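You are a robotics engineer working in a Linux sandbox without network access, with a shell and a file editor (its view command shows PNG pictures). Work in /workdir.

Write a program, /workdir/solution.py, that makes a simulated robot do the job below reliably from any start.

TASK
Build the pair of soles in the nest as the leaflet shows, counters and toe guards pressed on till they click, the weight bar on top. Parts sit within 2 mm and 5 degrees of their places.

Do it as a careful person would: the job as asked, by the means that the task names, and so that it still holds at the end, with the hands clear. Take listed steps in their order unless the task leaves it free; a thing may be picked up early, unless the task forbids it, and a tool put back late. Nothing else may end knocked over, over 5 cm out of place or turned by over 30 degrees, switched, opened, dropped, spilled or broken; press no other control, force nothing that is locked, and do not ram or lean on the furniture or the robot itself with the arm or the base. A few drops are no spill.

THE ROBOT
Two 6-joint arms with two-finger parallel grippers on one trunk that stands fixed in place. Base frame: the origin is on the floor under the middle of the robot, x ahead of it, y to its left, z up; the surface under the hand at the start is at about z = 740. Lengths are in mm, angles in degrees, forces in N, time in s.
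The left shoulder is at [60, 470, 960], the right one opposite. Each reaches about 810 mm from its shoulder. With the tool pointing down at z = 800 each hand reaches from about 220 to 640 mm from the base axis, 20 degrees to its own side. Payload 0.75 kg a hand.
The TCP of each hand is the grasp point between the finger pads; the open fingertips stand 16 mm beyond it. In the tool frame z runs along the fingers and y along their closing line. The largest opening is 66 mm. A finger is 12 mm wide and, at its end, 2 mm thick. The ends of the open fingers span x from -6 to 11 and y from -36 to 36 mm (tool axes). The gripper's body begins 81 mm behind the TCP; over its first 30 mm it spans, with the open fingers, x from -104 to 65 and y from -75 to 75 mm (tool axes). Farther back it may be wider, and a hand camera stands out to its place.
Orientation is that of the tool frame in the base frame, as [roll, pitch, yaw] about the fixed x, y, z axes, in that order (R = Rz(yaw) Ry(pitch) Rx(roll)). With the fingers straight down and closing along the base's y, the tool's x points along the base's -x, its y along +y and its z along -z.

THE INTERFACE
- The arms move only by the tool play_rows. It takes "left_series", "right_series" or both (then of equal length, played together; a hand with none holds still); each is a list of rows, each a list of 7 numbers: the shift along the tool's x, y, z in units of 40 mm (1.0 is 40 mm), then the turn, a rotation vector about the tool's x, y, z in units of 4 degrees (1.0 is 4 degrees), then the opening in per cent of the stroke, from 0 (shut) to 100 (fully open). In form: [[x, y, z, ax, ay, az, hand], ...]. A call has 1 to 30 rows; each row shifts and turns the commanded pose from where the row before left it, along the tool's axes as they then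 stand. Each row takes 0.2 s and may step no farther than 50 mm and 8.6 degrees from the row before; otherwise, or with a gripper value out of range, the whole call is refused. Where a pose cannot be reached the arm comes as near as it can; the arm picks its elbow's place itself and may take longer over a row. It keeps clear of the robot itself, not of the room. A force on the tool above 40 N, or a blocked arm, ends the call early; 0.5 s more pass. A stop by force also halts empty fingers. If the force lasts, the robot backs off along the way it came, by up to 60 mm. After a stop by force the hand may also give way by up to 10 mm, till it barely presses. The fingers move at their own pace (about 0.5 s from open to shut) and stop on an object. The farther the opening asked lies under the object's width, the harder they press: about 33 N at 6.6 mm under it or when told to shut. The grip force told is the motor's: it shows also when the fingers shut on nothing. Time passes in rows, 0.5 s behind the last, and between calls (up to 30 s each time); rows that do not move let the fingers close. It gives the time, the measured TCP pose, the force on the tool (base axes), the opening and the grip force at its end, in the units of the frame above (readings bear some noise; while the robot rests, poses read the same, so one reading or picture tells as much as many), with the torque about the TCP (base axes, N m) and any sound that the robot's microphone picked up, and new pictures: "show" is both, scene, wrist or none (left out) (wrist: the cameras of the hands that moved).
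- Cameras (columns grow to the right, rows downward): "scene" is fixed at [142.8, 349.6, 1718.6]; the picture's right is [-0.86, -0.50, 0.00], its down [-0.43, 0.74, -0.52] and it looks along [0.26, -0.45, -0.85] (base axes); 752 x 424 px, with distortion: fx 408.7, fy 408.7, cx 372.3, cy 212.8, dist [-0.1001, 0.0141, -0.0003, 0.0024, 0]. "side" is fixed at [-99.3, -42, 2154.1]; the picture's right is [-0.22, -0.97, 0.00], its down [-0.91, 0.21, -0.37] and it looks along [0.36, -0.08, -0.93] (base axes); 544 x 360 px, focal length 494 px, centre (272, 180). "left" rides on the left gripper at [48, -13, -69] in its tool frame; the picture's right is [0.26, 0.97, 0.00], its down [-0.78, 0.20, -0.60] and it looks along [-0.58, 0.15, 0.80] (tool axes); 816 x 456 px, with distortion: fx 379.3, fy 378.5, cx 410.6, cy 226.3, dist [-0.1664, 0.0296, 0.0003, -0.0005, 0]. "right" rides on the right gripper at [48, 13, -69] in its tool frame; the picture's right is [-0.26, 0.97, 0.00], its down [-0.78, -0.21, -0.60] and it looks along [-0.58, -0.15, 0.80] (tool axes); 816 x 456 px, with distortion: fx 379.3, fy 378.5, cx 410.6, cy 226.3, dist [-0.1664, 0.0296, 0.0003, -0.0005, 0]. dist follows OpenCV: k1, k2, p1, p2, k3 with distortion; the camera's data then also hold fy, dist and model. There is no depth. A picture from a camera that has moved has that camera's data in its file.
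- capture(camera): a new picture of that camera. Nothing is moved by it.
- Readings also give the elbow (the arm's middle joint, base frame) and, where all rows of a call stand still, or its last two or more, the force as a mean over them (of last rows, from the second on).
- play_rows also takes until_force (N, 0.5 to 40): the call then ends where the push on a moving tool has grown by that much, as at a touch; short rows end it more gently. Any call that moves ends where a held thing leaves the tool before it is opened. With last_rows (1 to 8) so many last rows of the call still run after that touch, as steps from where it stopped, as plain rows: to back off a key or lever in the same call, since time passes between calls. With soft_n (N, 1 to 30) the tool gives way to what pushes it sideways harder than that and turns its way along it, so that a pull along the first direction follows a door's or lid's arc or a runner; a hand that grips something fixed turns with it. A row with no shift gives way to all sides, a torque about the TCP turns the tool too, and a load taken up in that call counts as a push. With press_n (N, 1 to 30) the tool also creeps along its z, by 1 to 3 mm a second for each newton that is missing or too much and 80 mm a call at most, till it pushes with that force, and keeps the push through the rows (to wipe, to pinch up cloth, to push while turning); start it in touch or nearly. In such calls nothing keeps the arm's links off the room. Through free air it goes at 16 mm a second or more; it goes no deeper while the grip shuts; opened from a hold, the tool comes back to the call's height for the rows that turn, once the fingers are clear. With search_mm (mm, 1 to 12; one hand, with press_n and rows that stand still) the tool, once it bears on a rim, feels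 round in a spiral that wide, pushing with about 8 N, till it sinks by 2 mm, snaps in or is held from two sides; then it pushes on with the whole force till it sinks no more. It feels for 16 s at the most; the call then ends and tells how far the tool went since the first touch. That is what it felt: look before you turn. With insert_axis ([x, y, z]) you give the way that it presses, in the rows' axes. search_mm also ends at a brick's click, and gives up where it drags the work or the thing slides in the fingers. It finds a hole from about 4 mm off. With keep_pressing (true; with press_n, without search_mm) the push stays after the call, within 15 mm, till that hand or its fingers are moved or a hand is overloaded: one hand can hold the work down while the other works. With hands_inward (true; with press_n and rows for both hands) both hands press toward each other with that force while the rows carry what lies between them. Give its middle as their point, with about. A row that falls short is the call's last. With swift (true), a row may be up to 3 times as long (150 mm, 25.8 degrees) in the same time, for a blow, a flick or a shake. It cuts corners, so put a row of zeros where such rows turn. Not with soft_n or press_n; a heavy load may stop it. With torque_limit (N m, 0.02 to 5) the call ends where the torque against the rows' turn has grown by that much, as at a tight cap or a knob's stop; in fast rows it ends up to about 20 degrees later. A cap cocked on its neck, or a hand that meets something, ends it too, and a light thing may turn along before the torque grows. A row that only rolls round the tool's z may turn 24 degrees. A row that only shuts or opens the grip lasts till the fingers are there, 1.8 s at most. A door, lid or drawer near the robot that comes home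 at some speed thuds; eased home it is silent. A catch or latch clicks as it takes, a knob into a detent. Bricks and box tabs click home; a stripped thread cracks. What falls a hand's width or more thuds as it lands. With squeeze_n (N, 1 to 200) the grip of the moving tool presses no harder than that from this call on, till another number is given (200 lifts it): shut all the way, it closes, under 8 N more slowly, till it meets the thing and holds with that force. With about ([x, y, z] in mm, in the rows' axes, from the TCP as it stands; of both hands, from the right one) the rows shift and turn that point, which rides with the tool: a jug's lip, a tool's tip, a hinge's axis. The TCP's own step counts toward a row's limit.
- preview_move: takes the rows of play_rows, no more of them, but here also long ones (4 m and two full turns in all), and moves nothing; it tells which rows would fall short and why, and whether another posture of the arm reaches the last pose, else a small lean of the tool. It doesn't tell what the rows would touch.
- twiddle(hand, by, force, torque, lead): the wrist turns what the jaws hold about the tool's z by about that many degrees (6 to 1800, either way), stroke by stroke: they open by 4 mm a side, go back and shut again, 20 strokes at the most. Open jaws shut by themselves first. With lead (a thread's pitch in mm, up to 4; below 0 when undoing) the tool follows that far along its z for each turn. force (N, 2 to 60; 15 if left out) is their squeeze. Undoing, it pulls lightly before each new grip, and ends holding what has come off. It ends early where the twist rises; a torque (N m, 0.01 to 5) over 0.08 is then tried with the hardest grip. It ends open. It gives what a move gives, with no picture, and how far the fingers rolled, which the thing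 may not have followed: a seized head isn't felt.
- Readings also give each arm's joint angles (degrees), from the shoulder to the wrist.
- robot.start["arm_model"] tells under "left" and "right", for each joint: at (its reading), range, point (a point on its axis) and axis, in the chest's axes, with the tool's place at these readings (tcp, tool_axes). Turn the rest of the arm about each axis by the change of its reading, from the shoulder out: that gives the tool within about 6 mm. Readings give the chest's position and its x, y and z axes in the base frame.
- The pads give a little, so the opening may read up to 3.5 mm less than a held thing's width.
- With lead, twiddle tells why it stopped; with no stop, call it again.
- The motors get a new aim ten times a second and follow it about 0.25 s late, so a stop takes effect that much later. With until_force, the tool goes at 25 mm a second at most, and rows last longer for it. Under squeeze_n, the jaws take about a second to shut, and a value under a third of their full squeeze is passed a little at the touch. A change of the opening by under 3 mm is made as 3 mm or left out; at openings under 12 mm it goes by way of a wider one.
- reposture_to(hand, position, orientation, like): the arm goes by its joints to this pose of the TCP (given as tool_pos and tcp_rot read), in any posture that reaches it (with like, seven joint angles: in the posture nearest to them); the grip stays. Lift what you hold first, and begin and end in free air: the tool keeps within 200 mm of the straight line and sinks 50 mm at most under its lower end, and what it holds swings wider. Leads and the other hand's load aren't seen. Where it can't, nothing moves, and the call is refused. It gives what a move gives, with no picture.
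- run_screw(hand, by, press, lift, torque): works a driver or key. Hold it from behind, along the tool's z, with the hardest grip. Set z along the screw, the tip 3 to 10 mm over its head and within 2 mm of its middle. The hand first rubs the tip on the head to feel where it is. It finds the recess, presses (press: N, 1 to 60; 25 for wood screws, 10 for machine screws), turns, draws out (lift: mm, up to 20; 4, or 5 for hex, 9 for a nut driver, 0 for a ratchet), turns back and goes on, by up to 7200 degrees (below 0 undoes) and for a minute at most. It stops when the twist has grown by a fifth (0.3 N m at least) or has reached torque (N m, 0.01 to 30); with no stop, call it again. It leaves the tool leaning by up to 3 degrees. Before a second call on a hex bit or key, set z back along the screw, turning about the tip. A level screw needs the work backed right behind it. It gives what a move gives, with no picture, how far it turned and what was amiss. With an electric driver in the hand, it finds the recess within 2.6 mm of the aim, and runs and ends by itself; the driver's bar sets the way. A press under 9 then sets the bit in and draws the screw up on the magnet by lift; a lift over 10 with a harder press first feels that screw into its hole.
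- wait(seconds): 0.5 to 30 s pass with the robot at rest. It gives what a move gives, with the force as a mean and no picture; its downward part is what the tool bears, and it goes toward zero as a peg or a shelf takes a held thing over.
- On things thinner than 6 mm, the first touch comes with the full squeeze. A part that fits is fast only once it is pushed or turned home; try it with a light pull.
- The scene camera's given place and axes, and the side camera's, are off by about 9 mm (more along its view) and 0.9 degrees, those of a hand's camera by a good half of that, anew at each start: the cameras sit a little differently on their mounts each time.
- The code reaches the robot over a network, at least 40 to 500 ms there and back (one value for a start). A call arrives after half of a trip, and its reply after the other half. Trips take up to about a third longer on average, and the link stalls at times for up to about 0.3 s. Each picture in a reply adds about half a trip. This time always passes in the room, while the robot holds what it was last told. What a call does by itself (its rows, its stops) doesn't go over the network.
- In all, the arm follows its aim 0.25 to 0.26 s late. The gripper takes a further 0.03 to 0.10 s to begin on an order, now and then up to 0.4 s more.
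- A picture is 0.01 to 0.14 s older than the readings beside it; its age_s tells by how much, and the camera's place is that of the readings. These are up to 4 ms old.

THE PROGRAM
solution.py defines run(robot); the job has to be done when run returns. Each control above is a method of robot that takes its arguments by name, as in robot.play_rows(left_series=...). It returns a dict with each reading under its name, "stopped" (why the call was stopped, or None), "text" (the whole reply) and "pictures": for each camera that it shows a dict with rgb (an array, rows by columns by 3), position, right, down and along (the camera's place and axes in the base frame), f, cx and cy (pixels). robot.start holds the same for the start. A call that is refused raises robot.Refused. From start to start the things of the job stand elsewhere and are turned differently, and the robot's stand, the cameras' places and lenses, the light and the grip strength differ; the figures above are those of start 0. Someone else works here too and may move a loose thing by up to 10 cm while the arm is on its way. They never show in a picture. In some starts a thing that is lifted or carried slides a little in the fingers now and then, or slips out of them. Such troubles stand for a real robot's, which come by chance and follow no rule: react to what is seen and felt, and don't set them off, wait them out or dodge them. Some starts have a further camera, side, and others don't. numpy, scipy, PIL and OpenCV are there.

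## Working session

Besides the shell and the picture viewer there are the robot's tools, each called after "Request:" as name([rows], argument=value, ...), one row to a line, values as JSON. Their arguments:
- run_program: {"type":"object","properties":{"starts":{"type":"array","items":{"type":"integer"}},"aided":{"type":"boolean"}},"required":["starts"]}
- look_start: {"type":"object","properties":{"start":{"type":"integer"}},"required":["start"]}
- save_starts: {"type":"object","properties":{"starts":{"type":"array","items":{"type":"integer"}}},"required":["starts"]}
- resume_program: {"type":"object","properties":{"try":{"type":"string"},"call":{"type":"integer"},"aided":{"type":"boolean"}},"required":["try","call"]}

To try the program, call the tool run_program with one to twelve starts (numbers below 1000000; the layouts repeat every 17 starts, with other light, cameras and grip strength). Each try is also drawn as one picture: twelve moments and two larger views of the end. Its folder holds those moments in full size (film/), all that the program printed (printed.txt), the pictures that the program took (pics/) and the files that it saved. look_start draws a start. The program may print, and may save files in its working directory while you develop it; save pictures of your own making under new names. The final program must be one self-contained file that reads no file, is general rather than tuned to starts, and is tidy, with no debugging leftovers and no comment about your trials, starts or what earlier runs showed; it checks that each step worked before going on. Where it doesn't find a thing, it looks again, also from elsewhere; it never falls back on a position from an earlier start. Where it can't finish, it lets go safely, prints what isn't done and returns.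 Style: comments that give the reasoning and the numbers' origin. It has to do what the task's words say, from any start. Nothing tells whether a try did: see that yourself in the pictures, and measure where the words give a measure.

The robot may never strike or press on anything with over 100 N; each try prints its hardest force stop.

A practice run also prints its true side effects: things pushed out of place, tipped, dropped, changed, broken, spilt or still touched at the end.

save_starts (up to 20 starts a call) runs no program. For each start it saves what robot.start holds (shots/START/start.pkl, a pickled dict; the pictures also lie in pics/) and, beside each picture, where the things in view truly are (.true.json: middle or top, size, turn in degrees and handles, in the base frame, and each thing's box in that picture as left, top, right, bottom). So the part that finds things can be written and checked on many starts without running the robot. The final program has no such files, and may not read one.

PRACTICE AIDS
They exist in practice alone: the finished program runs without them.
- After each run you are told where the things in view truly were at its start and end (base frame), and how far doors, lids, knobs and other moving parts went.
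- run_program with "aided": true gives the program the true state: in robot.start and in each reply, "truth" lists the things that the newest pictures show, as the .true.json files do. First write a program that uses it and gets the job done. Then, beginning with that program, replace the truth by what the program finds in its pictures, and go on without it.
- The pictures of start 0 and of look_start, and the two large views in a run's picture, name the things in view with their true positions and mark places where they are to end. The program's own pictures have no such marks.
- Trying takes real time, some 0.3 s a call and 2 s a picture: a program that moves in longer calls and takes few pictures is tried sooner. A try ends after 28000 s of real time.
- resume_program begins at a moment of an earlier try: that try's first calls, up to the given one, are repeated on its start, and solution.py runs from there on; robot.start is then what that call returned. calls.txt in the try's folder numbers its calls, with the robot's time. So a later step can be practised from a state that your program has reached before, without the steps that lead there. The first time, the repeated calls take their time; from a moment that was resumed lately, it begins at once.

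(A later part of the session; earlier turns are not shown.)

```bash
cd /workdir; cat src/a_geom.py src/b_shapes.py src/f_arm.py
```

```text
import contextlib
import itertools

import cv2
import numpy as np
from scipy.interpolate import CubicSpline
from scipy.spatial import cKDTree

# ---------------------------------------------------------------- geometry
# Poses are 4x4 matrices in mm. A twist is (shift, rotation vector in radians).

DEG = np.pi / 180
TABLE = 740.0
SIDES = {'left': 1, 'right': -1}  # sign of y on that side


def frame(turn=np.eye(3), at=(0, 0, 0)):
    pose = np.eye(4)
    pose[:3, :3], pose[:3, 3] = turn, at
    return pose


def rotation(vector):
    return cv2.Rodrigues(np.array(vector, float))[0]


def shift(x=0.0, y=0.0, z=0.0):
    return frame(at=(x, y, z))


def flat(x, y, z, yaw=0.0):
    return frame(rotation([0, 0, yaw]), (x, y, z))


def from_twist(twist):
    return frame(rotation(twist[3:]), twist[:3])


def to_twist(pose):
    turn = pose[:3, :3]
    sine = (turn - turn.T)[[2, 0, 1], [1, 2, 0]] / 2
    if np.trace(turn) > 2.9999:  # Rodrigues rounds tiny angles to zero
        return np.r_[pose[:3, 3], sine]
    return np.r_[pose[:3, 3], cv2.Rodrigues(turn.copy())[0].ravel()]


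def inverse(pose):
    return frame(pose[:3, :3].T, -pose[:3, :3].T @ pose[:3, 3])


def apply(pose, points):
    return np.asarray(points, float) @ pose[:3, :3].T + pose[:3, 3]


def adjoint(pose):
    """Carries a twist from the pose's own axes into its parent's."""
    turn = pose[:3, :3]
    return np.block([[turn, np.cross(pose[:3, 3], turn.T).T], [np.zeros((3, 3)), turn]])


def yaw_of(pose):
    return np.arctan2(pose[1, 0], pose[0, 0])


def tilt_of(pose):
    return np.arccos(min(1.0, abs(pose[2, 2])))


def wrap(angle, period=2 * np.pi):
    return (angle + period / 2) % period - period / 2


def norm(vectors):
    return np.linalg.norm(vectors, axis=-1)


def lift(points, z):
    return np.c_[points, np.broadcast_to(z, len(points))]


def spread(shift_mm, turn_deg):
    """Standard deviations of a twist."""
    return np.r_[np.broadcast_to(shift_mm, 3), np.broadcast_to(turn_deg, 3) * DEG]


# ---------------------------------------------------------------- shapes
# All sizes are measured on the parts from hand-camera pictures. A part's frame has its origin
# in the underside, x toward the toe. Soles are given for the right foot; the left is mirrored.

LAST = np.array([  # outline of the midsole, anticlockwise from the heel
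    (-95.6, 1.1), (-93.0, -12.5), (-82.2, -21.2), (-68.5, -24.1), (-54.4, -24.4),
    (-40.3, -24.3), (-26.3, -24.2), (-12.2, -24.9), (1.8, -26.4), (15.7, -28.7), (29.4, -32.0),
    (43.3, -34.2), (57.3, -33.4), (70.8, -29.3), (82.7, -22.0), (91.4, -11.0), (95.5, 2.4),
    (92.5, 15.9), (82.3, 25.4), (69.4, 31.0), (55.6, 33.7), (41.6, 33.8), (27.9, 30.8),
    (14.7, 25.7), (1.8, 20.2), (-12.0, 17.6), (-26.1, 17.7), (-39.9, 20.3), (-53.6, 23.7),
    (-67.6, 25.0), (-81.4, 22.8), (-92.6, 14.6)])
LAST_SPLINE = CubicSpline(np.arange(33), np.vstack([LAST, LAST[:1]]), bc_type='periodic')
POCKET_Y, PIN_Y, PIN_HEIGHT = 50.4, 112.0, 47.5
POCKET_FLOOR, POCKET_DEPTH, POCKET_PLAY, OUTSOLE_FLOOR = TABLE + 8.2, 3.6, 1.1, 4.0
PLATE = POCKET_FLOOR + POCKET_DEPTH  # the nest's top
RECESS = {'heel cushion': (-68.3, 0.7), 'shank': (-13.4, -3.5),
          'ball pad': (50.5, 16.3), 'side pad': (41.4, -15.6)}
# Walls: x of their origin on the sole, their ends along the spline, their heights end to end.
WALLS = {'heel counter': (-70, (-5.01, 3.77), (15.1, 23.9, 30.25, 34.05, 32.0, 24.85, 15.2)),
         'toe guard': (80, (12.29, 19.25), (13.0, 17.2, 19.8, 21.1, 20.2, 17.05, 13.1))}


def period_of(kind):
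    """The turn after which a thing looks the same; next to none for a round one."""
    return {'heel cushion': 1e-9, 'side pad': 1e-9, 'ball pad': np.pi, 'shank': np.pi,
            'weight bar': np.pi}.get(kind, 2 * np.pi)


def last(offset, foot='right', at=np.arange(128) / 4):
    """The midsole's outline grown by offset, at the given places along the spline."""
    along = LAST_SPLINE(at, 1)
    outward = along[:, ::-1] * [1, -1] / norm(along)[:, None]
    return (LAST_SPLINE(at) + outward * np.reshape(offset, (-1, 1))) * [1, -SIDES[foot]]


def oval(a, b, count=40):
    angle = np.linspace(0, 2 * np.pi, count, endpoint=False)
    return np.c_[a * np.cos(angle), b * np.sin(angle)]


def box(a, b, corner, step):
    """A rectangle of half sizes a, b with round corners and a point about every step mm."""
    centres = np.array([(1, 1), (-1, 1), (-1, -1), (1, -1), (1, 1)]) * [a - corner, b - corner]
    points = []
    for k in range(4):
        angle = (k + np.arange(4) / 3) * np.pi / 2
        arc = corner * np.c_[np.cos(angle), np.sin(angle)]
        count = int(norm(centres[k + 1] - centres[k]) / step) + 2
        points += [centres[k] + arc, np.linspace(*centres[k:k + 2], count)[1:-1] + arc[-1]]
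    return np.vstack(points)


class Shape:
    """What is needed to draw a thing, to find its edges and to keep the hand off it.

    slices: level cuts (height, contours, whether it is the top face).
    ribs: rows of cross-sections; the outermost point of each lies on the silhouette.
    rims: the edges of the top face.
    """

    def __init__(self, look, slices, ribs, rims=()):
        self.look, self.slices, self.ribs, self.rims = look, slices, ribs, rims
        self.cloud = np.vstack([lift(c, z) for z, contours, _ in slices for c in contours])
        self.height = self.cloud[:, 2].max()
        self.radius = norm(self.cloud[:, :2]).max()
        self.outline = lift(slices[0][1][0], 0)
        self.by_rims = len(rims) > 0
        rows = [rim[:, None] for rim in rims] or ribs
        most = max(row.shape[1] for row in rows)
        rows = [row[:, np.arange(most) % row.shape[1]] for row in rows]
        self.edge = np.concatenate(rows)
        along = np.concatenate([np.gradient(row, axis=0, edge_order=2) for row in rows])
        self.along = along / norm(along)[..., None]

    def squashed(self, hand, share):
        """The shape of a soft part that a hand presses to this share of its width.

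        The fingers hide much of a small part's rim, so that one is known by its silhouette.
        """
        def press(points):
            across = hand[:points.shape[-1], 1]
            return points - ((points - hand[:len(across), 3]) @ across)[..., None] * across * (1 - share)

        return Shape(self.look, [(z, [press(c) for c in contours], top)
                                 for z, contours, top in self.slices],
                     [press(rib) for rib in self.ribs],
                     [press(rim) for rim in self.rims if self.radius > 30])


def slab(look, outline, height, holes=(), floor=-1.0, by_rims=False):
    """An upright prism with holes that reach down to floor, or right through."""
    levels = np.linspace(0, height, int(height / 1.6) + 2)
    slices = [(z, [outline, *(holes if z > floor else ())], z == height) for z in levels]
    ribs = [np.stack([lift(c, 0), lift(c, height)], 1) for c in slices[0][1]]
    return Shape(look, slices, ribs, [lift(c, height) for c in (outline, *holes) if by_rims])


def midsole(foot):
    cuts = {'heel cushion': oval(15.6, 15.6), 'shank': box(26.7, 7.75, 3.5, 3),
            'ball pad': oval(18.6, 11.15), 'side pad': oval(11.15, 11.15)}
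    holes = [(cuts[kind] + RECESS[kind]) * [1, -SIDES[foot]] for kind in cuts]
    return slab('white', last(0, foot), 14, holes, 6, by_rims=True)


def wall_point(kind, foot, along, across, z):
    """Points of a wall, from 0 to 1 along it and across it; z is a function of its height there.

    It is 3.4 mm thick and stands 1.2 mm clear of the midsole.
    """
    origin, ends, heights = WALLS[kind]
    height = CubicSpline(np.linspace(0, 1, len(heights)), heights)(along)
    return lift(last(1.2 + 3.4 * across, foot, np.interp(along, (0, 1), ends)) - [origin, 0],
                z(height))


def wall_ribs(kind, foot):
    """Cross-sections of a heel counter or toe guard, round on top, and the edges of its two ends."""
    section = [(0, 1), (0.22, 0.25), (0.5, 0), (0.78, 0.25), (1, 1), (1, np.inf), (0, np.inf)]
    body = [wall_point(kind, foot, np.linspace(0, 1, 41), across, lambda h: np.maximum(h - down, 0))
            for across, down in section]
    ends = [[wall_point(kind, foot, np.full(6, end), across, lambda h: np.linspace(1.5, h[0] - 2, 6))
             for across in (0, 1)] for end in (0, 1)]
    return [np.stack(rows, 1) for rows in (body, *ends)]


def wall(kind, foot):
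    """A standing wall. Its inner face mirrors the table, so that lower edge is left out."""
    body, *ends = wall_ribs(kind, foot)
    inner, top, outer = body[:, 0, :2], body[:, 2, 2], body[:, 4, :2]
    slices = [(z, [np.vstack([inner[top >= z], outer[top >= z][::-1]])], False)
              for z in np.linspace(0, top.max() - 0.4, int(top.max() / 1.2))]
    return Shape('blue', slices, [body[:, :-1], *ends])


def fallen_wall(kind, foot, roll):
    """A wall that has rolled over its bend, about y, by about roll degrees.

    It rests with its centre of mass as low as may be; the new origin lies under that centre.
    """
    ribs = wall_ribs(kind, foot)
    solid = np.vstack([wall_point(kind, foot, np.linspace(0, 1, 300), across,
                                  lambda h: np.where(z < h, z, -1))
                       for across in np.linspace(0, 1, 8) for z in np.arange(0, 35, 0.4)])
    solid = solid[solid[:, 2] >= 0]
    centred = flat(0, 0, 0, np.pi * (WALLS[kind][0] < 0)) @ shift(*-solid.mean(0))
    rest = max((frame(rotation([rock * DEG, 0, 0]) @ rotation([0, (roll + more) * DEG, 0])) @ centred
                for rock, more in itertools.product(range(-20, 21, 2), repeat=2)),
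               key=lambda pose: apply(pose, ribs[0])[..., 2].min())
    rest = shift(z=-apply(rest, ribs[0])[..., 2].min()) @ rest
    solid, slices = apply(rest, solid), []
    for z in np.arange(0.5, solid[:, 2].max(), 1.0):
        cut = np.zeros((200, 200), 'u1')  # 100 mm square
        cut[tuple(np.rint(2 * solid[abs(solid[:, 2] - z) < 0.5, 1::-1] + 100).astype(int).T)] = 1
        contours, _ = cv2.findContours(cut, cv2.RETR_EXTERNAL, cv2.CHAIN_APPROX_SIMPLE)
        slices.append((z, [cv2.approxPolyDP(c, 1, True)[:, 0] / 2 - 50 for c in contours], False))
    shape = Shape('blue', slices, [apply(rest, rib) for rib in ribs])
    shape.rest, shape.outline = rest, lift(oval(shape.radius, shape.radius), 0)  # room to roll
    return shape


def nest():
    pockets = [last(4.6 + POCKET_PLAY, foot) + [0, POCKET_Y * y] for foot, y in SIDES.items()]
    plate = slab('plate', box(115, 129, 0.5, 8), POCKET_DEPTH, pockets)
    pins = [(z, [oval(3.5, 3.5, 10) + [0, y]], False)
            for y in (PIN_Y, -PIN_Y) for z in np.linspace(POCKET_DEPTH + 2, PIN_HEIGHT, 15)]
    return Shape('plate', plate.slices + pins, plate.ribs)


SHAPES = {
    'nest': nest(),
    'weight bar': slab('steel', box(11, 125, 0.5, 5), 12,
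                       [oval(4.7, 4.7, 20) + [0, y] for y in (PIN_Y, -PIN_Y)], by_rims=True),
    'shank': slab('black', box(26, 7, 3, 2), 4),
    'heel cushion': slab('orange', oval(15, 15), 8, by_rims=True),
    'ball pad': slab('red', oval(18, 10.5), 8, by_rims=True),
    'side pad': slab('yellow', oval(10.5, 10.5), 8, by_rims=True),
}
for _foot in SIDES:
    SHAPES[_foot + ' outsole'] = slab('tan', last(4.6, _foot), 10, [last(0.7, _foot)],
                                      OUTSOLE_FLOOR, by_rims=True)
    SHAPES[_foot + ' midsole'] = midsole(_foot)
    SHAPES[_foot + ' insole'] = slab('teal', last(-0.35, _foot), 4, by_rims=True)
    SHAPES.update({f'{_foot} {kind}': wall(kind, _foot) for kind in WALLS})
# A wall that is dropped may end on its back or upside down.
ROLLS = (90, 200)
FALLEN = {(f'{foot} {kind}', roll): fallen_wall(kind, foot, roll)
          for foot in SIDES for kind in WALLS for roll in ROLLS}

# ---------------------------------------------------------------- an arm

STROKE = 66.0
DOWN = np.diag([-1.0, 1, -1])
TIP = np.array([2.5, 0, 16])  # middle of the fingers' ends, in the tool's frame
# The gripper's body from the data sheet, and the camera that stands out of it.
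BODY = np.vstack([np.mgrid[-104:65:7j, -75:75:7j, -111:-81:2j].reshape(3, -1).T,
                  np.mgrid[-45:45:3j, -45:45:3j, -200:-140:3j].reshape(3, -1).T,
                  [(x, y, z) for x, z in ((65, -56), (32, -81)) for y in (-35, 0, 35)]])
# The corners of the gripper that the robot keeps off its own body, as preview_move shows.
HULL = np.array([(-104, 0, -81), (34, 0, -56), (34, 0, -81), (0, 75, -81), (0, -75, -81)]
                + [(x, sign * y, z) for x in (-10, 12) for sign in (-1, 1)
                   for y, z in ((36, 16), (40, -22), (48, -56))])


class Setback(Exception):
    """A step did not work out; the part is looked for and tried anew."""


def hand_pose(at, heading=0.0, pitch=0.0):
    """The hand with its fingers down, closing along a level line, and leaning about that line.

    At heading 0 the camera looks ahead, and a positive pitch points the fingers ahead too.
    """
    return frame(about_z(heading) @ DOWN @ about_y(-pitch), at)


def heading_of(hand):
    return np.arctan2(-hand[0, 1], hand[1, 1])


def raised(pose, height):
    return shift(z=height) @ pose


class Arm:
    """Moves one arm through poses of the map, and takes its pictures.

    Friction holds each joint still within a band round what it is sent. So a moving joint is sent
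    ahead by half that band, and back into its middle at the end, lest it creep on. What is
    still left after a descent, mostly the sag, is kept as the joints' bias.
    """

    # Measured per joint: the swing that frees it from sticking, how its stops then scatter,
    # and its spring in N mm per radian.
    SWING = np.array([0.65, 0, 1.0, 1.3, 1.3, 2.0]) * DEG
    SCATTER = np.array([0.09, 0, 0.17, 0.15, 0.18, 0.22]) * DEG
    SPRING = np.array([150, 245, 390, 63, 155, 10]) * 1000.0
    RISE = np.array([0, 0.8, 0, 0, 0, 0]) * DEG  # on the way up the shoulder needs that much more

    def __init__(self, robot, side):
        self.robot, self.side, self.linkage = robot, side, Linkage(robot.start, side)
        self.calibration = Calibration(self.linkage)
        self.mount, self.balance = nominal_mount(side), np.ones(3, 'f4')
        self.grip = STROKE  # the opening last asked for
        self.bias, self.usual_bias, self.wind = np.zeros((3, 6))
        self.snapped = False
        self.barred = []  # joints at which the arm fell short
        self.read(robot.start)
        self.aim = self.sent = self.joints
        self.command = self.reading

    def read(self, reply):
        self.reading, self.reply = read_pose(reply, self.side), reply
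        self.joints = self.linkage.solve(self.reading)
        self.opening, self.squeeze = reply[self.side + '_width'], reply[self.side + '_grasp_force']
        self.force = np.array(reply[self.side + '_force'])
        self.push = self.force[2]
        self.snapped |= 'heard: snap' in reply.get('text', '')

    def trust_reading(self, moved=True):
        """Takes the place where the free hand has come to rest as the one it was aimed at."""
        if self.push > 14:  # in free air, friction shows as up to 7 N
            raise Setback('the hand bears on something')
        if abs(self.sent - self.joints - self.wind).max() > 3 * DEG:
            # More than sag and friction can do: the robot commands another pose than reckoned.
            self.sent = self.joints + self.usual_bias
            self.command = self.linkage.pose(self.sent)
        self.aim, self.bias = self.joints, self.sent - self.joints
        self.usual_bias += 0.4 * moved * (self.bias - self.usual_bias)  # evens out the scatter

    @property
    def hand(self):
        return self.calibration.hand(self.joints)

    def bearing(self, hand):
        return np.arctan2(*(hand[:3, 3] - self.linkage.shoulder)[1::-1])

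    def solve(self, hand, spare=8 * DEG):
        """The joints for a pose, or None unless each has some range to spare.

        A nearly straight elbow is avoided too, since the arm can't correct outward from there.
        """
        joints = self.calibration.joints(hand)
        if (joints is None or joints[2] - self.linkage.crank < min(5 * spare, 20 * DEG)
                or (joints < self.linkage.low + spare).any()
                or (joints > self.linkage.high - spare).any()):
            return None
        barred = spare > 2 * DEG and any(abs(joints - bad).max() < 8 * DEG for bad in self.barred)
        return None if barred or self.room(joints) < spare / DEG else joints

    def room(self, joints):
        """How many mm the gripper stays off the robot's own body.

        The base stands behind x = 200 and below z = 832, a tapering pedestal under the shoulder.
        """
        hull = apply(self.linkage.pose(joints), HULL)
        return min((hull[:, ::2] - (200, 832)).max(1).min(),
                   (norm(hull[:, :2] - self.linkage.shoulder[:2])
                    - np.interp(hull[:, 2], (850, 1000), (130, 75))).min())

    def slopes(self, joints, points):
        """How these points of the hand move with each joint: (joint, point, xyz) in mm per radian."""
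        here = apply(self.calibration.hand(joints), points)
        return np.array([apply(self.calibration.hand(joints + step), points) - here
                         for step in np.eye(6) / 1e4]) * 1e4

    def winding(self, force):
        """How far the joints must be sent past their place for the fingertips to bear a force."""
        return -self.slopes(self.joints, TIP[None])[:, 0] @ force / self.SPRING

    def bear(self, load):
        """Winds the joints' springs up for a load of this many newtons in the hand."""
        change = self.winding((0, 0, -load)) - self.wind
        self.bias, self.usual_bias, self.wind = change + [self.bias, self.usual_bias, self.wind]

    def leverage(self, hand):
        """How far from the shoulder the hand and its load weigh: midway from wrist to TCP."""
        return norm((apply(hand, (0, 0, -self.linkage.hand / 2)) - self.linkage.shoulder)[:2])

    def between(self, start, end, pace):
        """Poses along a straight line, at most pace mm and 7.5 degrees apart.

        The hand turns the way round that the wrist's range allows, and a held part stays level.
        """
        first, last_ = (self.bearing(p) + wrap(heading_of(p) - self.bearing(p)) for p in (start, end))
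        lean = about_z(-first) @ start[:3, :3]
        change = to_twist(frame(lean.T @ about_z(-last_) @ end[:3, :3]))[3:]
        way = end[:3, 3] - start[:3, 3]
        count = int(max(norm(way) / pace, np.hypot(last_ - first, norm(change)) / (7.5 * DEG))) + 1
        return [frame(about_z(first + t * (last_ - first)) @ lean @ rotation(t * change),
                      start[:3, 3] + t * way) for t in np.arange(1, count + 1) / count]

    def line(self, hands, pace=36):
        """Poses from the present aim through these ones."""
        corners = [self.calibration.hand(self.aim), *hands]
        return [pose for a, b in zip(corners, corners[1:]) for pose in self.between(a, b, pace)]

    def band(self, joints):
        """Half the band of each joint, as measured; the shoulder's grows with the arm's leverage."""
        wrist = self.linkage.elbow_and_wrist(joints)[1] - self.linkage.shoulder
        shoulder = np.interp(norm(wrist[:2]), (250, 600), (0.45, 1.0))
        return np.array([0.14, shoulder, 0.27, 0.19, 0.3, 0.28]) * DEG

    def send(self, targets, grip=None, show=False, **options):
        """Sends the joints through these targets, a row or more each."""
        self.grip = self.grip if grip is None else grip
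        rows = []
        for self.sent in targets:
            goal = self.linkage.pose(self.sent)
            whole = to_twist(inverse(self.command) @ goal)
            for left in range(int(max(norm(whole[:3]) / 49, norm(whole[3:]) / (8.5 * DEG))) + 1, 0, -1):
                step = to_twist(inverse(self.command) @ goal) / left
                self.command = self.command @ from_twist(step)
                step = step / spread(40, 4) * (abs(step) > 1e-9)
                rows.append([*map(float, step), min(100.0, float(100 * self.grip / STROKE))])
        for first in range(0, len(rows), 30):
            pictured = {'show': 'wrist'} if show and first + 30 >= len(rows) else {}
            self.read(self.robot.play_rows(**{self.side + '_series': rows[first:first + 30]},
                                           **pictured, **options))
            short = 'out of reach' in self.reply['text']
            if short or self.reply['stopped']:
                self.barred += [self.joints] * short
                self.aim = self.sent = self.joints  # the robot now commands the measured pose
                self.command = self.reading
                raise Setback(self.reply['stopped'] or 'the arm fell short')

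    def drive(self, aims, **options):
        """Takes the joints through these angles, and leaves them at rest."""
        ways = np.clip(np.diff([self.aim, *aims], axis=0) / (0.1 * DEG), -1, 1)
        targets = [aim + self.bias + (self.band(aim) + self.RISE * (way < 0)) * way
                   for aim, way in zip(aims, ways)]
        self.send([*targets, targets[-1], aims[-1] + self.bias], **options)
        self.aim = aims[-1]

    def play(self, hands, **options):
        aims = [self.solve(hand, 0.0) for hand in hands]
        if any(aim is None for aim in aims):
            raise Setback('a pose is out of reach')
        self.drive(aims, **options)

    def set_grip(self, opening, **options):
        self.send([self.sent], opening, **options)

    def move(self, *hands, **options):
        """Moves through free air."""
        self.play(self.line(hands), **options)

    def land(self, *hands, drop=20, **options):
        """Moves through free air, and comes down on the last pose from drop mm above it."""
        self.bias = self.usual_bias.copy()
        self.play(self.line([*hands[:-1], raised(hands[-1], drop)])
                  + [raised(hands[-1], drop * share) for share in (0.8, 0.45, 0.15, 0)], **options)
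        self.trust_reading()

    def lower(self, goal, **options):
        """Comes straight down from a landing, 4 mm a row."""
        self.play(self.line([goal], 4), **options)

    def dip(self, level):
        """Lowers the TCP to a level by the shoulder alone, which adds no sideways scatter.

        Gives whether it got there. 4 mm sent and not gone are a push of some 5 N.
        """
        slope = self.slopes(self.joints, np.zeros((1, 3)))[1, 0, 2]
        left = self.hand[2, 3] - level + 4
        while left > 0.1 and self.hand[2, 3] > level + 0.6:
            step = min(max(0.85 * (self.hand[2, 3] - level), 1.2), left)
            self.drive([self.aim - np.eye(6)[1] * step / slope])
            left -= step
            note('   dip', self.hand[2, 3] - level, self.push)
        return self.hand[2, 3] <= level + 0.6

    def true_up(self, goal, points, height, tolerance, dip=0.0):
        """Brings these points of the hand over where the goal has them, height mm up, give or take 2.

        A landing scatters by a mm or two, and a joint that is sent a small step either sticks or
        jumps. So a joint is swung back and forth instead, anew until it stops well, and the
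        others are left alone, since each one that moves adds its scatter. The aim allows for
        the slant of a dip by that many mm that is to follow. Gives whether the hand had to move.
        """
        wanted = apply(raised(goal, height), points)
        for attempt in range(20):
            error, slopes = wanted - apply(self.hand, points), self.slopes(self.joints, points)
            slant = (dip > 0) * slopes[1] * [1, 1, 0] / -slopes[1, :, 2].mean()  # per mm of dip
            low, uneven = error[:, 2].max(), np.ptp(error[:, 2])
            error = (error - slant * (dip - low)) * [1, 1, 0]
            miss = norm(error).max()
            note('   servo', error.mean(0)[:2], miss, -low, uneven)
            if abs(low) > 2 or uneven > 4 or miss > 4 + norm(points - points.mean(0)).max() / 50:
                self.land(raised(goal, height), drop=12)
            elif miss < tolerance + 0.03 * attempt:
                return attempt > 0
            else:
                change = self.fewest_joints(slopes, error + [0, 0, low])
                swung = change != 0
                target = np.where(swung, self.joints + change + self.usual_bias, self.sent)
                edge = target + swung * self.band(self.joints)
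                self.send([edge - self.SWING * swung, edge, edge, target])
                self.trust_reading(swung)
        raise Setback('the hand does not settle')

    def fewest_joints(self, slopes, error):
        """The change of those few joints that leave the least error, their own scatter included."""
        slopes, error = (slopes * [1, 1, 0.25]).reshape(6, -1).T, error * [1, 1, 0.25]  # height matters less
        options = []
        for count in (1, 2, 3):
            for chosen in map(list, itertools.combinations((0, 2, 3, 4, 5), count)):
                # A hand that tilts by a degree counts like an error of 0.3 mm.
                rows = np.vstack([slopes[:, chosen], np.eye(count) * 17 * len(error) ** 0.5])
                wanted = np.r_[error.ravel(), np.zeros(count)]
                change = np.zeros(6)
                change[chosen] = np.linalg.lstsq(rows, wanted, rcond=None)[0]
                options.append((((rows @ change[chosen] - wanted) ** 2).sum()
                                + ((slopes * self.SCATTER)[:, chosen] ** 2).sum() / 2, change))
        return min(options, key=lambda option: option[0])[1]

    def press(self, pivot, axis):
        """Bears down ever harder, then also tips about an axis, till something snaps; and eases off."""
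        tipped = shift(*pivot) @ frame(rotation(axis * DEG)) @ shift(*-pivot) @ self.hand
        start, turn, down = self.aim + self.bias, self.calibration.joints(tipped) - self.joints, 10
        for degrees in (0, 0, 1.5, 3, 4.5, 6, 7):
            down += 4 * (norm(self.force) < 27 and down < 30)  # the robot stops at 40 N
            self.send([start + degrees * turn + self.winding((0, 0, down))] * 2)
            note('   press', degrees, down, self.force, self.hand[:3, 3], to_twist(inverse(tipped) @ self.hand)[3:] / DEG, self.snapped)
            if self.snapped:
                break
        self.aim = self.joints
        self.send([(self.sent + self.aim + self.bias) / 2, self.aim + self.bias])

    def snapshot(self):
        """The newest picture with the readings that go with it."""
        pictures = self.reply.get('pictures') or {}
        if self.side not in pictures:
            pictures = self.robot.capture(camera=self.side)['pictures']
        return pictures[self.side]['rgb'], self.joints, self.opening
```

```bash
cd /workdir; cat src/i_bench.py src/d_kin.py; cat tmp/logger.py tmp/ck.py tmp/x3.py build.py
```

```text
# ---------------------------------------------------------------- looking and moving about

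# The parts in the leaflet's order, each with the foot that it goes on.
ORDER = [(kind, foot) for kind in ('outsole', 'midsole', 'shank', 'heel cushion', 'side pad',
                                   'ball pad', 'toe guard', 'heel counter', 'insole')
         for foot in SIDES] + [('weight bar', None)]
# Places (x, y, heading, pitch) from which the left camera covers its half of the table.
SURVEY = ((260, 340, -20, -15), (260, 180, -20, -15), (260, 60, -20, -15), (290, -20, -20, 0),
          (400, 40, -25, 5), (400, 100, 0, -15), (470, 220, -40, -15), (470, 340, -15, -15),
          (470, 380, 40, -15), (470, 460, 40, -15), (470, 500, 0, -15), (300, 500, 0, -15))
SURVEY_HEIGHT = 940.0
TRAVEL = POCKET_FLOOR + PIN_HEIGHT + 22  # what is carried stays this high, over the nest's pins
ON_TABLE = spread((20, 20, 0.15), (0.05, 0.05, 20))
ANYHOW = spread((20, 20, 8), (10, 10, 20))


class Bench:
    """The two arms and what is known of the table."""

    def __init__(self, robot):
        self.arms = {side: Arm(robot, side) for side in SIDES}
        self.map = Map({side: arm.calibration for side, arm in self.arms.items()})
        self.nest, self.leaflet = Thing('nest'), None
        self.parts = [Thing(f'{foot} {kind}' if f'{foot} {kind}' in SHAPES else kind)
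                      for kind, foot in ORDER]
        self.built = {}  # (kind, foot): the part that sits there
        self.bare = np.zeros(CELLS.shape[:2], bool)  # where the table itself was seen
        self.working = None  # the arm that is not parked

    def others(self, *things):
        return [other for other in self.map.things if other not in things and not other.holder]

    def missing(self):
        return [part for part in self.parts if part not in self.map.things]

    # ---- moving

    def clear_of_leaflet(self, arm, hand, margin=12):
        points = [BODY, finger_points(arm.opening)[::7]]
        points += [apply(thing.value, thing.shape.outline) for thing in self.map.things
                   if thing.holder is arm]
        return not (self.leaflet and self.leaflet.touches(apply(hand, np.vstack(points)), margin))

    def route(self, arm, goal):
        """Corners of a way up, across and to above the goal, round the leaflet if need be."""
        start = arm.calibration.hand(arm.aim)
        if norm(goal[:2, 3] - start[:2, 3]) < 8 and norm(to_twist(inverse(start) @ goal)[3:]) < 0.2:
            return [goal]
        load = np.vstack([TIP, *(apply(thing.value, thing.shape.outline)
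                                 for thing in self.map.things if thing.holder is arm)])

        def aloft(hand, inward=0, higher=0):
            rise = max(0, TRAVEL - apply(hand, load)[:, 2].min()) + higher
            return shift(*-inward * about_z(arm.bearing(hand))[:2, 0], rise) @ hand

        def ways_across():
            for inward in (0, 50, 100, 150, 200):
                yield [aloft(start, inward), aloft(goal, inward)]
            # A hand that leans far can't keep its lean on every way; then the joints go straight.
            for higher, inward in itertools.product((20, 60, 120), (0, 80)):
                ends = [arm.solve(aloft(hand, inward, higher), 0.0) for hand in (start, goal)]
                if all(end is not None for end in ends):
                    steps = np.linspace(*ends, int(abs(ends[1] - ends[0]).max() / (5 * DEG)) + 2)
                    hands = [arm.calibration.hand(joints) for joints in steps]
                    if min(apply(hand, np.vstack([load, BODY]))[:, 2].min() for hand in hands) > TRAVEL:
                        yield hands

        for across in ways_across():
            corners = [start, aloft(start), *across, aloft(goal), goal]
            legs = [(a, b) for a, b in zip(corners, corners[1:]) if not np.allclose(a, b)]
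            # The way's own ends are given, so they may lie nearer to a limit than the rest.
            poses = [pose for a, b in legs for pose in arm.between(a, b, 25)
                     if min(norm((pose - end)[:2, 3]) for end in (start, goal)) > 1]
            joints = [arm.solve(pose, 1.5 * DEG) for pose in poses]
            if (all(q is not None for q in joints)
                    and all(abs(p - q).max() < 25 * DEG for p, q in zip(joints, joints[1:]))
                    and all(self.clear_of_leaflet(arm, pose, 8) for pose in poses)):
                return [b for _, b in legs]
        raise Setback('no free way there')

    def park(self, arm):
        arm.move(*self.route(arm, hand_pose((330, 520 * SIDES[arm.side], 1000))), grip=STROKE)
        self.working = None

    def go(self, arm, goal, **options):
        """Brings an arm down on a pose, with the other one out of the way."""
        if self.working not in (None, arm):
            self.park(self.working)
        self.working = arm
        arm.land(*self.route(arm, raised(goal, 20))[:-1], goal, **options)

    def viewpoints(self, arm, point, distance):
        """Hand poses, handiest first, that show the point just over the fingertips."""
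        target = arm.mount[:3, 3] * [1, 0, 1] + distance * about_y(-20 * DEG)[:, 2]
        bearing = arm.bearing(shift(*point))
        views = []
        for turn, pitch in itertools.product(range(-135, 136, 15), (-15, 0, 12, 24)):
            hand = hand_pose(point, bearing + turn * DEG, pitch * DEG) @ shift(*-target)
            joints = arm.solve(raised(hand, 20))
            if (joints is not None and arm.solve(hand) is not None and hand[2, 3] > TRAVEL
                    and self.clear_of_leaflet(arm, hand, 20)):
                views.append((norm(joints - arm.joints) + abs(pitch) / 25, len(views), hand))
        return [hand for *_, hand in sorted(views)]

    def views(self, point, distance, count, arms=None, apart=40 * DEG):
        """Up to count (arm, pose) pairs that show a point from different sides."""
        arms = arms or sorted(self.arms.values(), key=lambda arm: norm(
            arm.linkage.shoulder[:2] - point[:2]) - 80 * (arm is self.working))
        chosen = []
        for arm in arms:
            for hand in self.viewpoints(arm, point, distance):
                if len(chosen) < count and all(
                        abs(wrap(heading_of(hand) - heading_of(h))) > apart for _, h in chosen):
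                    chosen.append((arm, hand))
        return chosen

    def pictures_from(self, views):
        pictures = []
        for arm, hand in views:
            self.go(arm, hand, grip=STROKE, show=True)
            pictures.append(Picture(arm, *arm.snapshot()))
        return pictures

    def survey_views(self, arm, turn=0):
        y = SIDES[arm.side]
        hands = [hand_pose((x, out * y, SURVEY_HEIGHT), (heading + turn) * y * DEG, pitch * DEG)
                 for x, out, heading, pitch in SURVEY]
        return [(arm, hand) for hand in hands if arm.solve(raised(hand, 20), 4 * DEG) is not None
                and self.clear_of_leaflet(arm, hand)]

    # ---- finding

    def lay(self, thing, pose):
        """Enters a thing: flat on the table or the nest, unless it may lie on something else."""
        under = at_cells(heights(self.others(thing)), footprint(thing, pose))
        if thing is self.nest:
            self.map.put(thing, flat(*pose[:2, 3], POCKET_FLOOR, yaw_of(pose)), ON_TABLE)
        elif thing.roll:
            self.map.put(thing, pose, ANYHOW)
        elif np.mean(abs(under - PLATE) < 1) > 0.6 and under.max() < PLATE + 1 and abs(pose[2, 3] - PLATE) < 5:
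            self.map.put(thing, flat(*pose[:2, 3], PLATE, yaw_of(pose)), ON_TABLE)
        elif (thing.kind in ('shank', 'insole') or under.max() > TABLE + 1  # these two have rests
              or abs(pose[2, 3] - TABLE) > 9 or tilt_of(pose) > 12 * DEG):
            self.map.put(thing, pose, ANYHOW)
        else:
            self.map.put(thing, flat(*pose[:2, 3], TABLE, yaw_of(pose)), ON_TABLE)

    def find(self, things, pictures, above=0.0):
        """Searches the pictures for those things that are not on the map, and enters them."""
        for picture in pictures if self.leaflet else ():
            self.leaflet.blot_out(picture, self.map.camera(picture))
        for look in ('plate', 'tan', 'white', 'teal', 'steel', 'black', 'blue', 'orange', 'red',
                     'yellow'):  # things that may hide others come first
            missing = [t for t in things if t.shape.look == look and t not in self.map.things]
            views = list(zip(pictures, self.map.cameras(pictures)))
            # Only a wall that was seen before and then lost may have fallen over.
            forms = {(t.name, roll) for t in missing
                     for roll in (0, *ROLLS * (t.kind in WALLS and t in self.map.slots))}
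            groups = [(name, roll, group) for name, roll in sorted(forms)
                      for group in sightings(views, Thing(name, roll), above, self.others())]
            for name, roll, group in sorted(groups, key=lambda entry: -sum(s.worth for s in entry[2])):
                thing = next((t for t in missing if t.name == name), None)
                if thing and sum(s.worth for s in group) > 0.45 and self.is_new(thing, group[0]):
                    thing.lie(roll)
                    self.enter(thing, group)
                    missing.remove(thing)
            if groups:
                for _ in range(5):
                    self.map.step(pictures)

    def is_new(self, thing, sighting):
        """Whether a sighting is not the leaflet, the side of another thing, or a like one found before."""
        picture, edges = next(iter(sighting.edges.items()))
        camera = self.map.camera(picture)
        if self.leaflet and self.leaflet.touches(
                np.linspace(sighting.pose[:3, 3], camera[:3, 3], 60), 5):
            return False
        underside = footprint(thing, sighting.pose)
        if thing.kind == 'shank' and np.mean(
                at_cells(heights(self.others()), underside) > underside[:, 2] + 4) > 0.15:
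            return False
        labels = picture.draw(camera, [
            (other, other.pose) for other in self.map.things if other.shape.look == thing.shape.look])
        taken = cv2.dilate(labels * (labels != FINGER), np.ones((9, 9)))
        return np.mean(at_pixels(taken, edges.pixels) > 0) < 0.45

    def enter(self, thing, group):
        self.lay(thing, group[0].pose)
        for sighting in group:
            # A part that looks the same when turned may have been fitted the other way round.
            turn = yaw_of(sighting.pose) - yaw_of(thing.pose)
            for picture, edges in sighting.edges.items():
                edges.points = edges.points @ about_z(turn - wrap(turn, period_of(thing.kind))).T
                picture.found[thing] = edges

    def note_bare_table(self, picture):
        camera = self.map.camera(picture)
        points = apply(inverse(camera), lift(CELLS.reshape(-1, 2), TABLE))
        pixels = project(points)
        grey = picture.image[..., 1] / picture.table_grey()
        plain = (norm(chroma_of(picture.image)) < 0.09) & (grey > 0.6) & (picture.fingers == 0)
        self.bare |= (in_view(pixels) & at_pixels(plain, pixels)
                      & (norm(points) < 2 * (camera[2, 3] - TABLE))).reshape(self.bare.shape)

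    def survey(self):
        """Calibrates the cameras and arms, and finds the nest, the leaflet and the parts."""
        for arm in self.arms.values():
            self.park(arm)
        pictures = []
        for turn in (0, 25, -25):
            for arm in self.arms.values():
                shots = []
                for _, hand in self.survey_views(arm, turn):
                    self.go(arm, hand, grip=STROKE, show=True)
                    shots.append(arm.snapshot())
                images = [rgb for rgb, _, _ in shots]
                arm.balance = white_balance(images)
                arm.mount = find_mount(arm.side, arm.opening, images)
                pictures += [Picture(arm, *shot) for shot in shots]
            self.find([self.nest], pictures)
            if self.nest in self.map.things:
                break
        else:
            raise Setback('the nest is nowhere to be seen')
        self.leaflet = Leaflet(pictures, self.map.cameras(pictures), self.nest.pose)
        # More views of the nest, from several sides, tell the joints' errors apart.
        for arm in sorted(self.arms.values(), key=lambda arm: arm is not self.working):
            for view in self.views(self.nest.pose[:3, 3], 270, 3, [arm]):
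                pictures += self.pictures_from([view])
                for reach in (36, 24, 16, 10, 6):
                    self.map.match(pictures[-1], reach)
                    self.map.step(pictures)
        self.map.fit(pictures, (5, 3))
        self.find(self.parts, pictures)
        self.map.fit(pictures, (6, 3))
        self.leaflet = Leaflet(pictures, self.map.cameras(pictures), self.nest.pose)
        self.map.commit()
        for picture in pictures:
            self.note_bare_table(picture)

    def absorb(self, pictures, reach=12, wanted=()):
        """Refines the map with new pictures, and searches them for the wanted things.

        A thing that a picture doesn't bear out may have been nudged; if that doesn't explain it,
        it is left out of that picture.
        """
        for thing in self.map.things:
            self.map.loosen(thing, spread((0.05, 0.05, 0.01), (0, 0, 0.03)))
        doubted = set()
        while True:
            self.map.fit(pictures, (reach, reach * 2 // 3, 5, 3))
            amiss = [(picture, thing) for picture in pictures for thing in self.map.things
                     if thing not in picture.ignored and 0 <= self.borne_out([picture], thing) < 0.35]
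            if not amiss:
                break
            self.map.revert(pictures)
            for picture, thing in amiss:
                if thing in doubted or thing is self.nest:
                    picture.ignored.add(thing)
            for thing in {thing for _, thing in amiss} - doubted - {self.nest}:
                self.map.loosen(thing, spread((1.5, 1.5, 0), (0, 0, 1)))
                doubted.add(thing)
        for above in (0, 22):  # on the table, or as high as the soles in the nest
            if any(thing not in self.map.things for thing in wanted):
                self.find(wanted, pictures, above)
                self.map.fit(pictures, (5, 3))
        self.map.commit()
        for picture in pictures:
            self.note_bare_table(picture)

    def borne_out(self, pictures, thing):
        """The share of a thing's edges that the pictures confirm; -1 if too little of it shows."""
        hits, expected = self.map.support(pictures, thing)
        if expected < 12:
            return -1
        return 0 if all(thing in picture.ignored for picture in pictures) else hits / expected

    def hunt(self, thing, near=None):
        """Looks for a thing where it was last, on the large things, and all over the table."""
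        self.map.forget(thing)
        places = [] if near is None else [(near, 200, 3), (near, 320, 4)]
        places += [(base.pose[:3, 3], 230, 2) for base in self.others()
                   if base.shape.radius > 90 and thing.kind == 'shank']
        rounds = [lambda at=at, rest=rest: self.views(np.r_[at[:2], TABLE + 10], *rest)
                  for at, *rest in places]
        rounds += [lambda arm=arm, turn=turn: self.survey_views(arm, turn)
                   for turn in (20, -20) for arm in self.arms.values()]
        for views in rounds:
            pictures = self.pictures_from(views())
            if pictures:
                self.absorb(pictures, wanted=self.missing())
            note('  hunt', thing.name, len(pictures), thing in self.map.things and thing.pose[:3, 3], thing.roll, picture=pictures[0] if pictures else None)
            if thing in self.map.things:
                return

# ---------------------------------------------------------------- kinematics

def read_pose(reply, side):
    roll, pitch, yaw = np.radians(reply[side + '_tcp_rot'])
    turn = rotation([0, 0, yaw]) @ rotation([0, pitch, 0]) @ rotation([roll, 0, 0])
    return frame(turn, reply[side + '_tool_pos'])


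def about_y(angle):
    c, s = np.cos(angle), np.sin(angle)
    return np.array([[c, 0, s], [0, 1, 0], [-s, 0, c]])


def about_z(angle):
    c, s = np.cos(angle), np.sin(angle)
    return np.array([[c, -s, 0], [s, c, 0], [0, 0, 1]])


class Linkage:
    """An arm as its motors read it: waist, shoulder, elbow and a wrist of three meeting axes."""

    def __init__(self, start, side):
        model = start['arm_model'][side]
        points = np.array(model['point'])
        upper = points[3] - points[1]
        self.shoulder = points[1] + start['chest position']
        self.upper, self.fore = norm(upper), norm(points[5] - points[3])
        self.hand = norm(model['tcp'] - points[5])
        # The upper arm is cranked, and leans by that much where the shoulder reads zero.
        rise = points[5] - points[3]
        self.crank = (np.arccos(rise[2] / self.fore) - np.arccos(upper @ rise / self.upper / self.fore)
                      - model['at'][1] * DEG)
        self.low, self.high = np.radians(model['range'])[[0, 1, 3, 4, 5, 6]].T
        self.low[4] = 8 * DEG  # a straight wrist could flip over, unseen in the tool's pose

    def elbow_and_wrist(self, q):
        waist = about_z(q[0])
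        elbow = self.shoulder + self.upper * waist @ about_y(q[1] + self.crank)[:, 2]
        return elbow, elbow + self.fore * waist @ about_y(q[1] + q[2])[:, 2]

    def pose(self, q):
        turn = about_z(q[0]) @ about_y(q[1] + q[2]) @ about_z(q[3]) @ about_y(q[4]) @ about_z(q[5])
        return frame(turn, self.elbow_and_wrist(q)[1] + self.hand * turn[:, 2])

    def solve(self, pose):
        """The joints for a pose, with the elbow up and the wrist bent down; None out of reach."""
        x, y, z = pose[:3, 3] - self.hand * pose[:3, 2] - self.shoulder
        cosine = (x * x + y * y + z * z - self.upper ** 2 - self.fore ** 2) / (
            2 * self.upper * self.fore)
        if abs(cosine) > 1:
            return None
        bend = np.arccos(cosine)
        rise = np.arctan2(np.hypot(x, y), z) - np.arctan2(self.fore * np.sin(bend),
                                                          self.upper + self.fore * cosine)
        waist = np.arctan2(y, x)
        rest = (about_z(waist) @ about_y(rise + bend)).T @ pose[:3, :3]
        return np.array([waist, rise - self.crank, bend + self.crank,
                         np.arctan2(rest[1, 2], rest[0, 2]), np.arccos(np.clip(rest[2, 2], -1, 1)),
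                         np.arctan2(rest[2, 1], -rest[2, 0])])


class Calibration:
    """How the true hand differs from the readings: a twist of the arm's base, zero errors of
    joints 2 to 5, and a twist of the hand. Those of joints 1 and 6 are part of the twists."""

    SPREAD = np.r_[spread((8, 8, 3), (0.4, 0.4, 1.5)), np.array([0.5, 0.5, 3, 2]) * DEG,
                   spread((0.7, 0.7, 1), (0.25, 0.25, 4))]

    def __init__(self, linkage):
        self.linkage, self.value, self.prior = linkage, np.zeros(16), np.zeros(16)

    def parts(self, value):
        shoulder = self.linkage.shoulder
        return (shift(*shoulder) @ from_twist(value[:6]) @ shift(*-shoulder),
                np.r_[0, value[6:10], 0], from_twist(value[10:]))

    def hand(self, joints, change=0.0):
        base, zero, tool = self.parts(self.value + change)
        return base @ self.linkage.pose(joints + zero) @ tool

    def joints(self, hand):
        base, zero, tool = self.parts(self.value)
        joints = self.linkage.solve(inverse(base) @ hand @ inverse(tool))
        return None if joints is None else wrap(joints - zero)

    def slopes(self, joints):
        back = inverse(self.hand(joints))
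        return np.array([to_twist(back @ self.hand(joints, d)) for d in np.eye(16) / 1e4]).T * 1e4

    def offset(self):
        return self.value - self.prior

    def correct(self, step):
        self.value = self.value + step


import sys,pickle,time,os,traceback,glob,types,io,json
np.set_printoptions(precision=2,suppress=True,linewidth=250)
cv2.setNumThreads(1)
G={}
class Logged:
    def __init__(s,robot):
        s.r=robot;s.start=robot.start;s.Refused=robot.Refused;s.log=[];s.n=0;s.t=robot.start['time_s']
    def __getattr__(s,name):
        if name.startswith('__') or name=='r': raise AttributeError(name)
        def f(**kw):
            d=getattr(s.r,name)(**kw);s.n+=1;s.t=d.get('time_s',s.t)
            s.log.append((name,kw,{k:(v if k!='pictures' else {c:s.n for c in v}) for k,v in d.items()}))
            for l in d.get('text','').split('\n'):
                if 'sound' in l.lower() or 'heard' in l.lower(): print('   ##',l)
            if d.get('stopped'): print('   ## stopped',d['stopped'])
            return d
        return f
def overlay(W,pic,sc=1,text='',crop=None):
    im=cv2.resize((np.sqrt(np.clip(pic.image,0,255)/255)*255).astype('u1'),None,fx=sc,fy=sc,interpolation=cv2.INTER_CUBIC);cam=W.camera(pic);scene=[(t,cam@W.seen(pic,t)) for t in W.things];lab=pic.draw(cam,scene)
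    big=cv2.resize(lab//2,None,fx=sc,fy=sc,interpolation=cv2.INTER_NEAREST)
    for k,t in enumerate(W.things):
        e=pic.edges(cam,scene,lab,k,3);seen=W.seen(pic,t)
        for u,m in zip(project(apply(seen,e.points)),e.misses(seen)): cv2.circle(im,tuple(np.rint((u+.5)*sc-.5).astype(int)),1,(0,255,0) if abs(m)<1 else (255,0,0),-1)
        if len(e.points)<.5*e.expected or not e.expected:
            cs,_=cv2.findContours((big==k+1).astype('u1'),cv2.RETR_LIST,cv2.CHAIN_APPROX_NONE);cv2.drawContours(im,cs,-1,(255,0,255),1)
    cv2.putText(im,text,(5,20),0,.6,(255,255,0),2)
    return im
def note(*a,picture=None):
    R=G['R'];print('%4d %5.0f'%(R.n,R.t),*[round(float(x),2) if isinstance(x,(float,np.floating)) else x for x in a])
    if picture is not None:
        os.makedirs('o',exist_ok=True);cv2.imwrite('o/%04d.jpg'%R.n,overlay(G['job'].map,picture,1,'%d %s'%(R.n,a[0]))[...,::-1],[1,93])
class _P(pickle.Pickler):
    def persistent_id(s,o):
        if isinstance(o,Logged): return ('robot',)
        if isinstance(o,type) and globals().get(o.__name__) is o: return ('class',o.__name__)
        if isinstance(o,Shape): return next((('shape',k) for k,v in {**SHAPES,**FALLEN}.items() if v is o),None)
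        if isinstance(o,dict) and 'rgb' in o: return ('none',)
class _U(pickle.Unpickler):
    def persistent_load(s,p):
        return {'robot':lambda:G.get('R'),'class':lambda:globals()[p[1]],'shape':lambda:{**SHAPES,**FALLEN}[p[1]],'none':lambda:None}[p[0]]()
def checkpoint(job):
    R=G['R'];os.makedirs('ck',exist_ok=True)
    with open('ck/%04d_%.1f.pkl'%(R.n,R.t),'wb') as f: _P(f).dump(job)
def upgrade(job):
    for a in job.arms.values(): a.__dict__.setdefault('barred',[]);a.__dict__.setdefault('wind',np.zeros(6))
    for t in job.parts+[job.nest]: t.__dict__.setdefault('tried',[]);t.__dict__.setdefault('clicked',False);t.__dict__.setdefault('tamped',False);t.__dict__.setdefault('roll',0);t.grasp and t.grasp.__dict__.setdefault('release',t.grasp.hand)
    for a in job.arms.values(): a.force=np.array(a.reply.get(a.side+'_force',[0,0,0]))
    return job
def restore(R):
    if R.start['time_s']==0: return None
    st=os.getcwd().split('_start')[1].split('_')[0]
    fs=sorted(glob.glob('/workdir/runs/*_start%s*/ck/*_%.1f.pkl'%(st,R.start['time_s'])))
    print('restoring',fs,os.getcwd())
    R.n=int(os.path.basename(fs[-1]).split('_')[0]);job=_U(open(fs[-1],'rb')).load()
    for a in job.arms.values(): a.reply=dict(a.reply,pictures={})
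    upgrade(job)
    return job
def run(robot):
    R=G['R']=Logged(robot);sys.stdout=open('out.txt','w',buffering=1);t0=time.process_time()
    try: main(R)
    except Exception: traceback.print_exc(file=sys.stdout);sys.stdout=sys.__stdout__;print(traceback.format_exc()[-600:])
    finally:
        print('cpu',time.process_time()-t0,'sim',R.t)
        pickle.dump(({k:v for k,v in robot.start.items() if k!='pictures'},R.log),open('log.pkl','wb'));sys.stdout=sys.__stdout__
exec(open('/workdir/tmp/dev.py').read());_ov=overlay;exec(open('/workdir/tmp/logger.py').read())
def load(f): return upgrade(_U(open(f,'rb')).load())
def pic_of(run,B,n,side=None):
    S,L=pickle.load(open(run+'/log.pkl','rb'));fs=[f for f in sorted(glob.glob(run+'/pics/*.png'),key=lambda f:(int(os.path.basename(f).split('_')[0]),f)) if '/000_' not in f]
    ks=[(m,c) for m,(_,_,r) in enumerate(L,1) for c in sorted(r.get('pictures') or {})];fs=fs[len(fs)-len(ks):]
    (m,side),f=next(x for x in zip(ks,fs) if x[0][0]==n);a=B.arms[side]
    r=next(r for _,_,r in L[n-1::-1] if side+'_width' in r);a.read(dict(r,pictures={}))
    return Picture(a,cv2.imread(f)[...,::-1],a.joints,a.opening)
def main(robot):
    job=G['job']=restore(robot)
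    if job is None:
        job=G['job']=Job(robot);job.survey()
        for t in job.parts: note(t.name,t.pose[:3,3] if t in job.map.things else 'MISSING')
    try: trouble=job.build()
    except (Setback,robot.Refused) as e: trouble=str(e)
    job.withdraw(robot.Refused);note('END',trouble,job.undone());print('END',trouble,job.undone(),'sim %.0f'%robot.t,file=sys.__stdout__)
import sys,glob,re
s='\n'.join(open(f).read() for f in sorted(glob.glob('/workdir/src/[a-z]_*.py')))
if len(sys.argv)>1: s=s.replace('def run(robot)','def real_run(robot)')+open('/workdir/tmp/logger.py').read()+open(sys.argv[1]).read()
else: s=re.sub(r'(?m)^ *(note|checkpoint)\(.*\)\n','',s)
open('/workdir/solution.py','w').write(s)
compile(s,'solution.py','exec')
```

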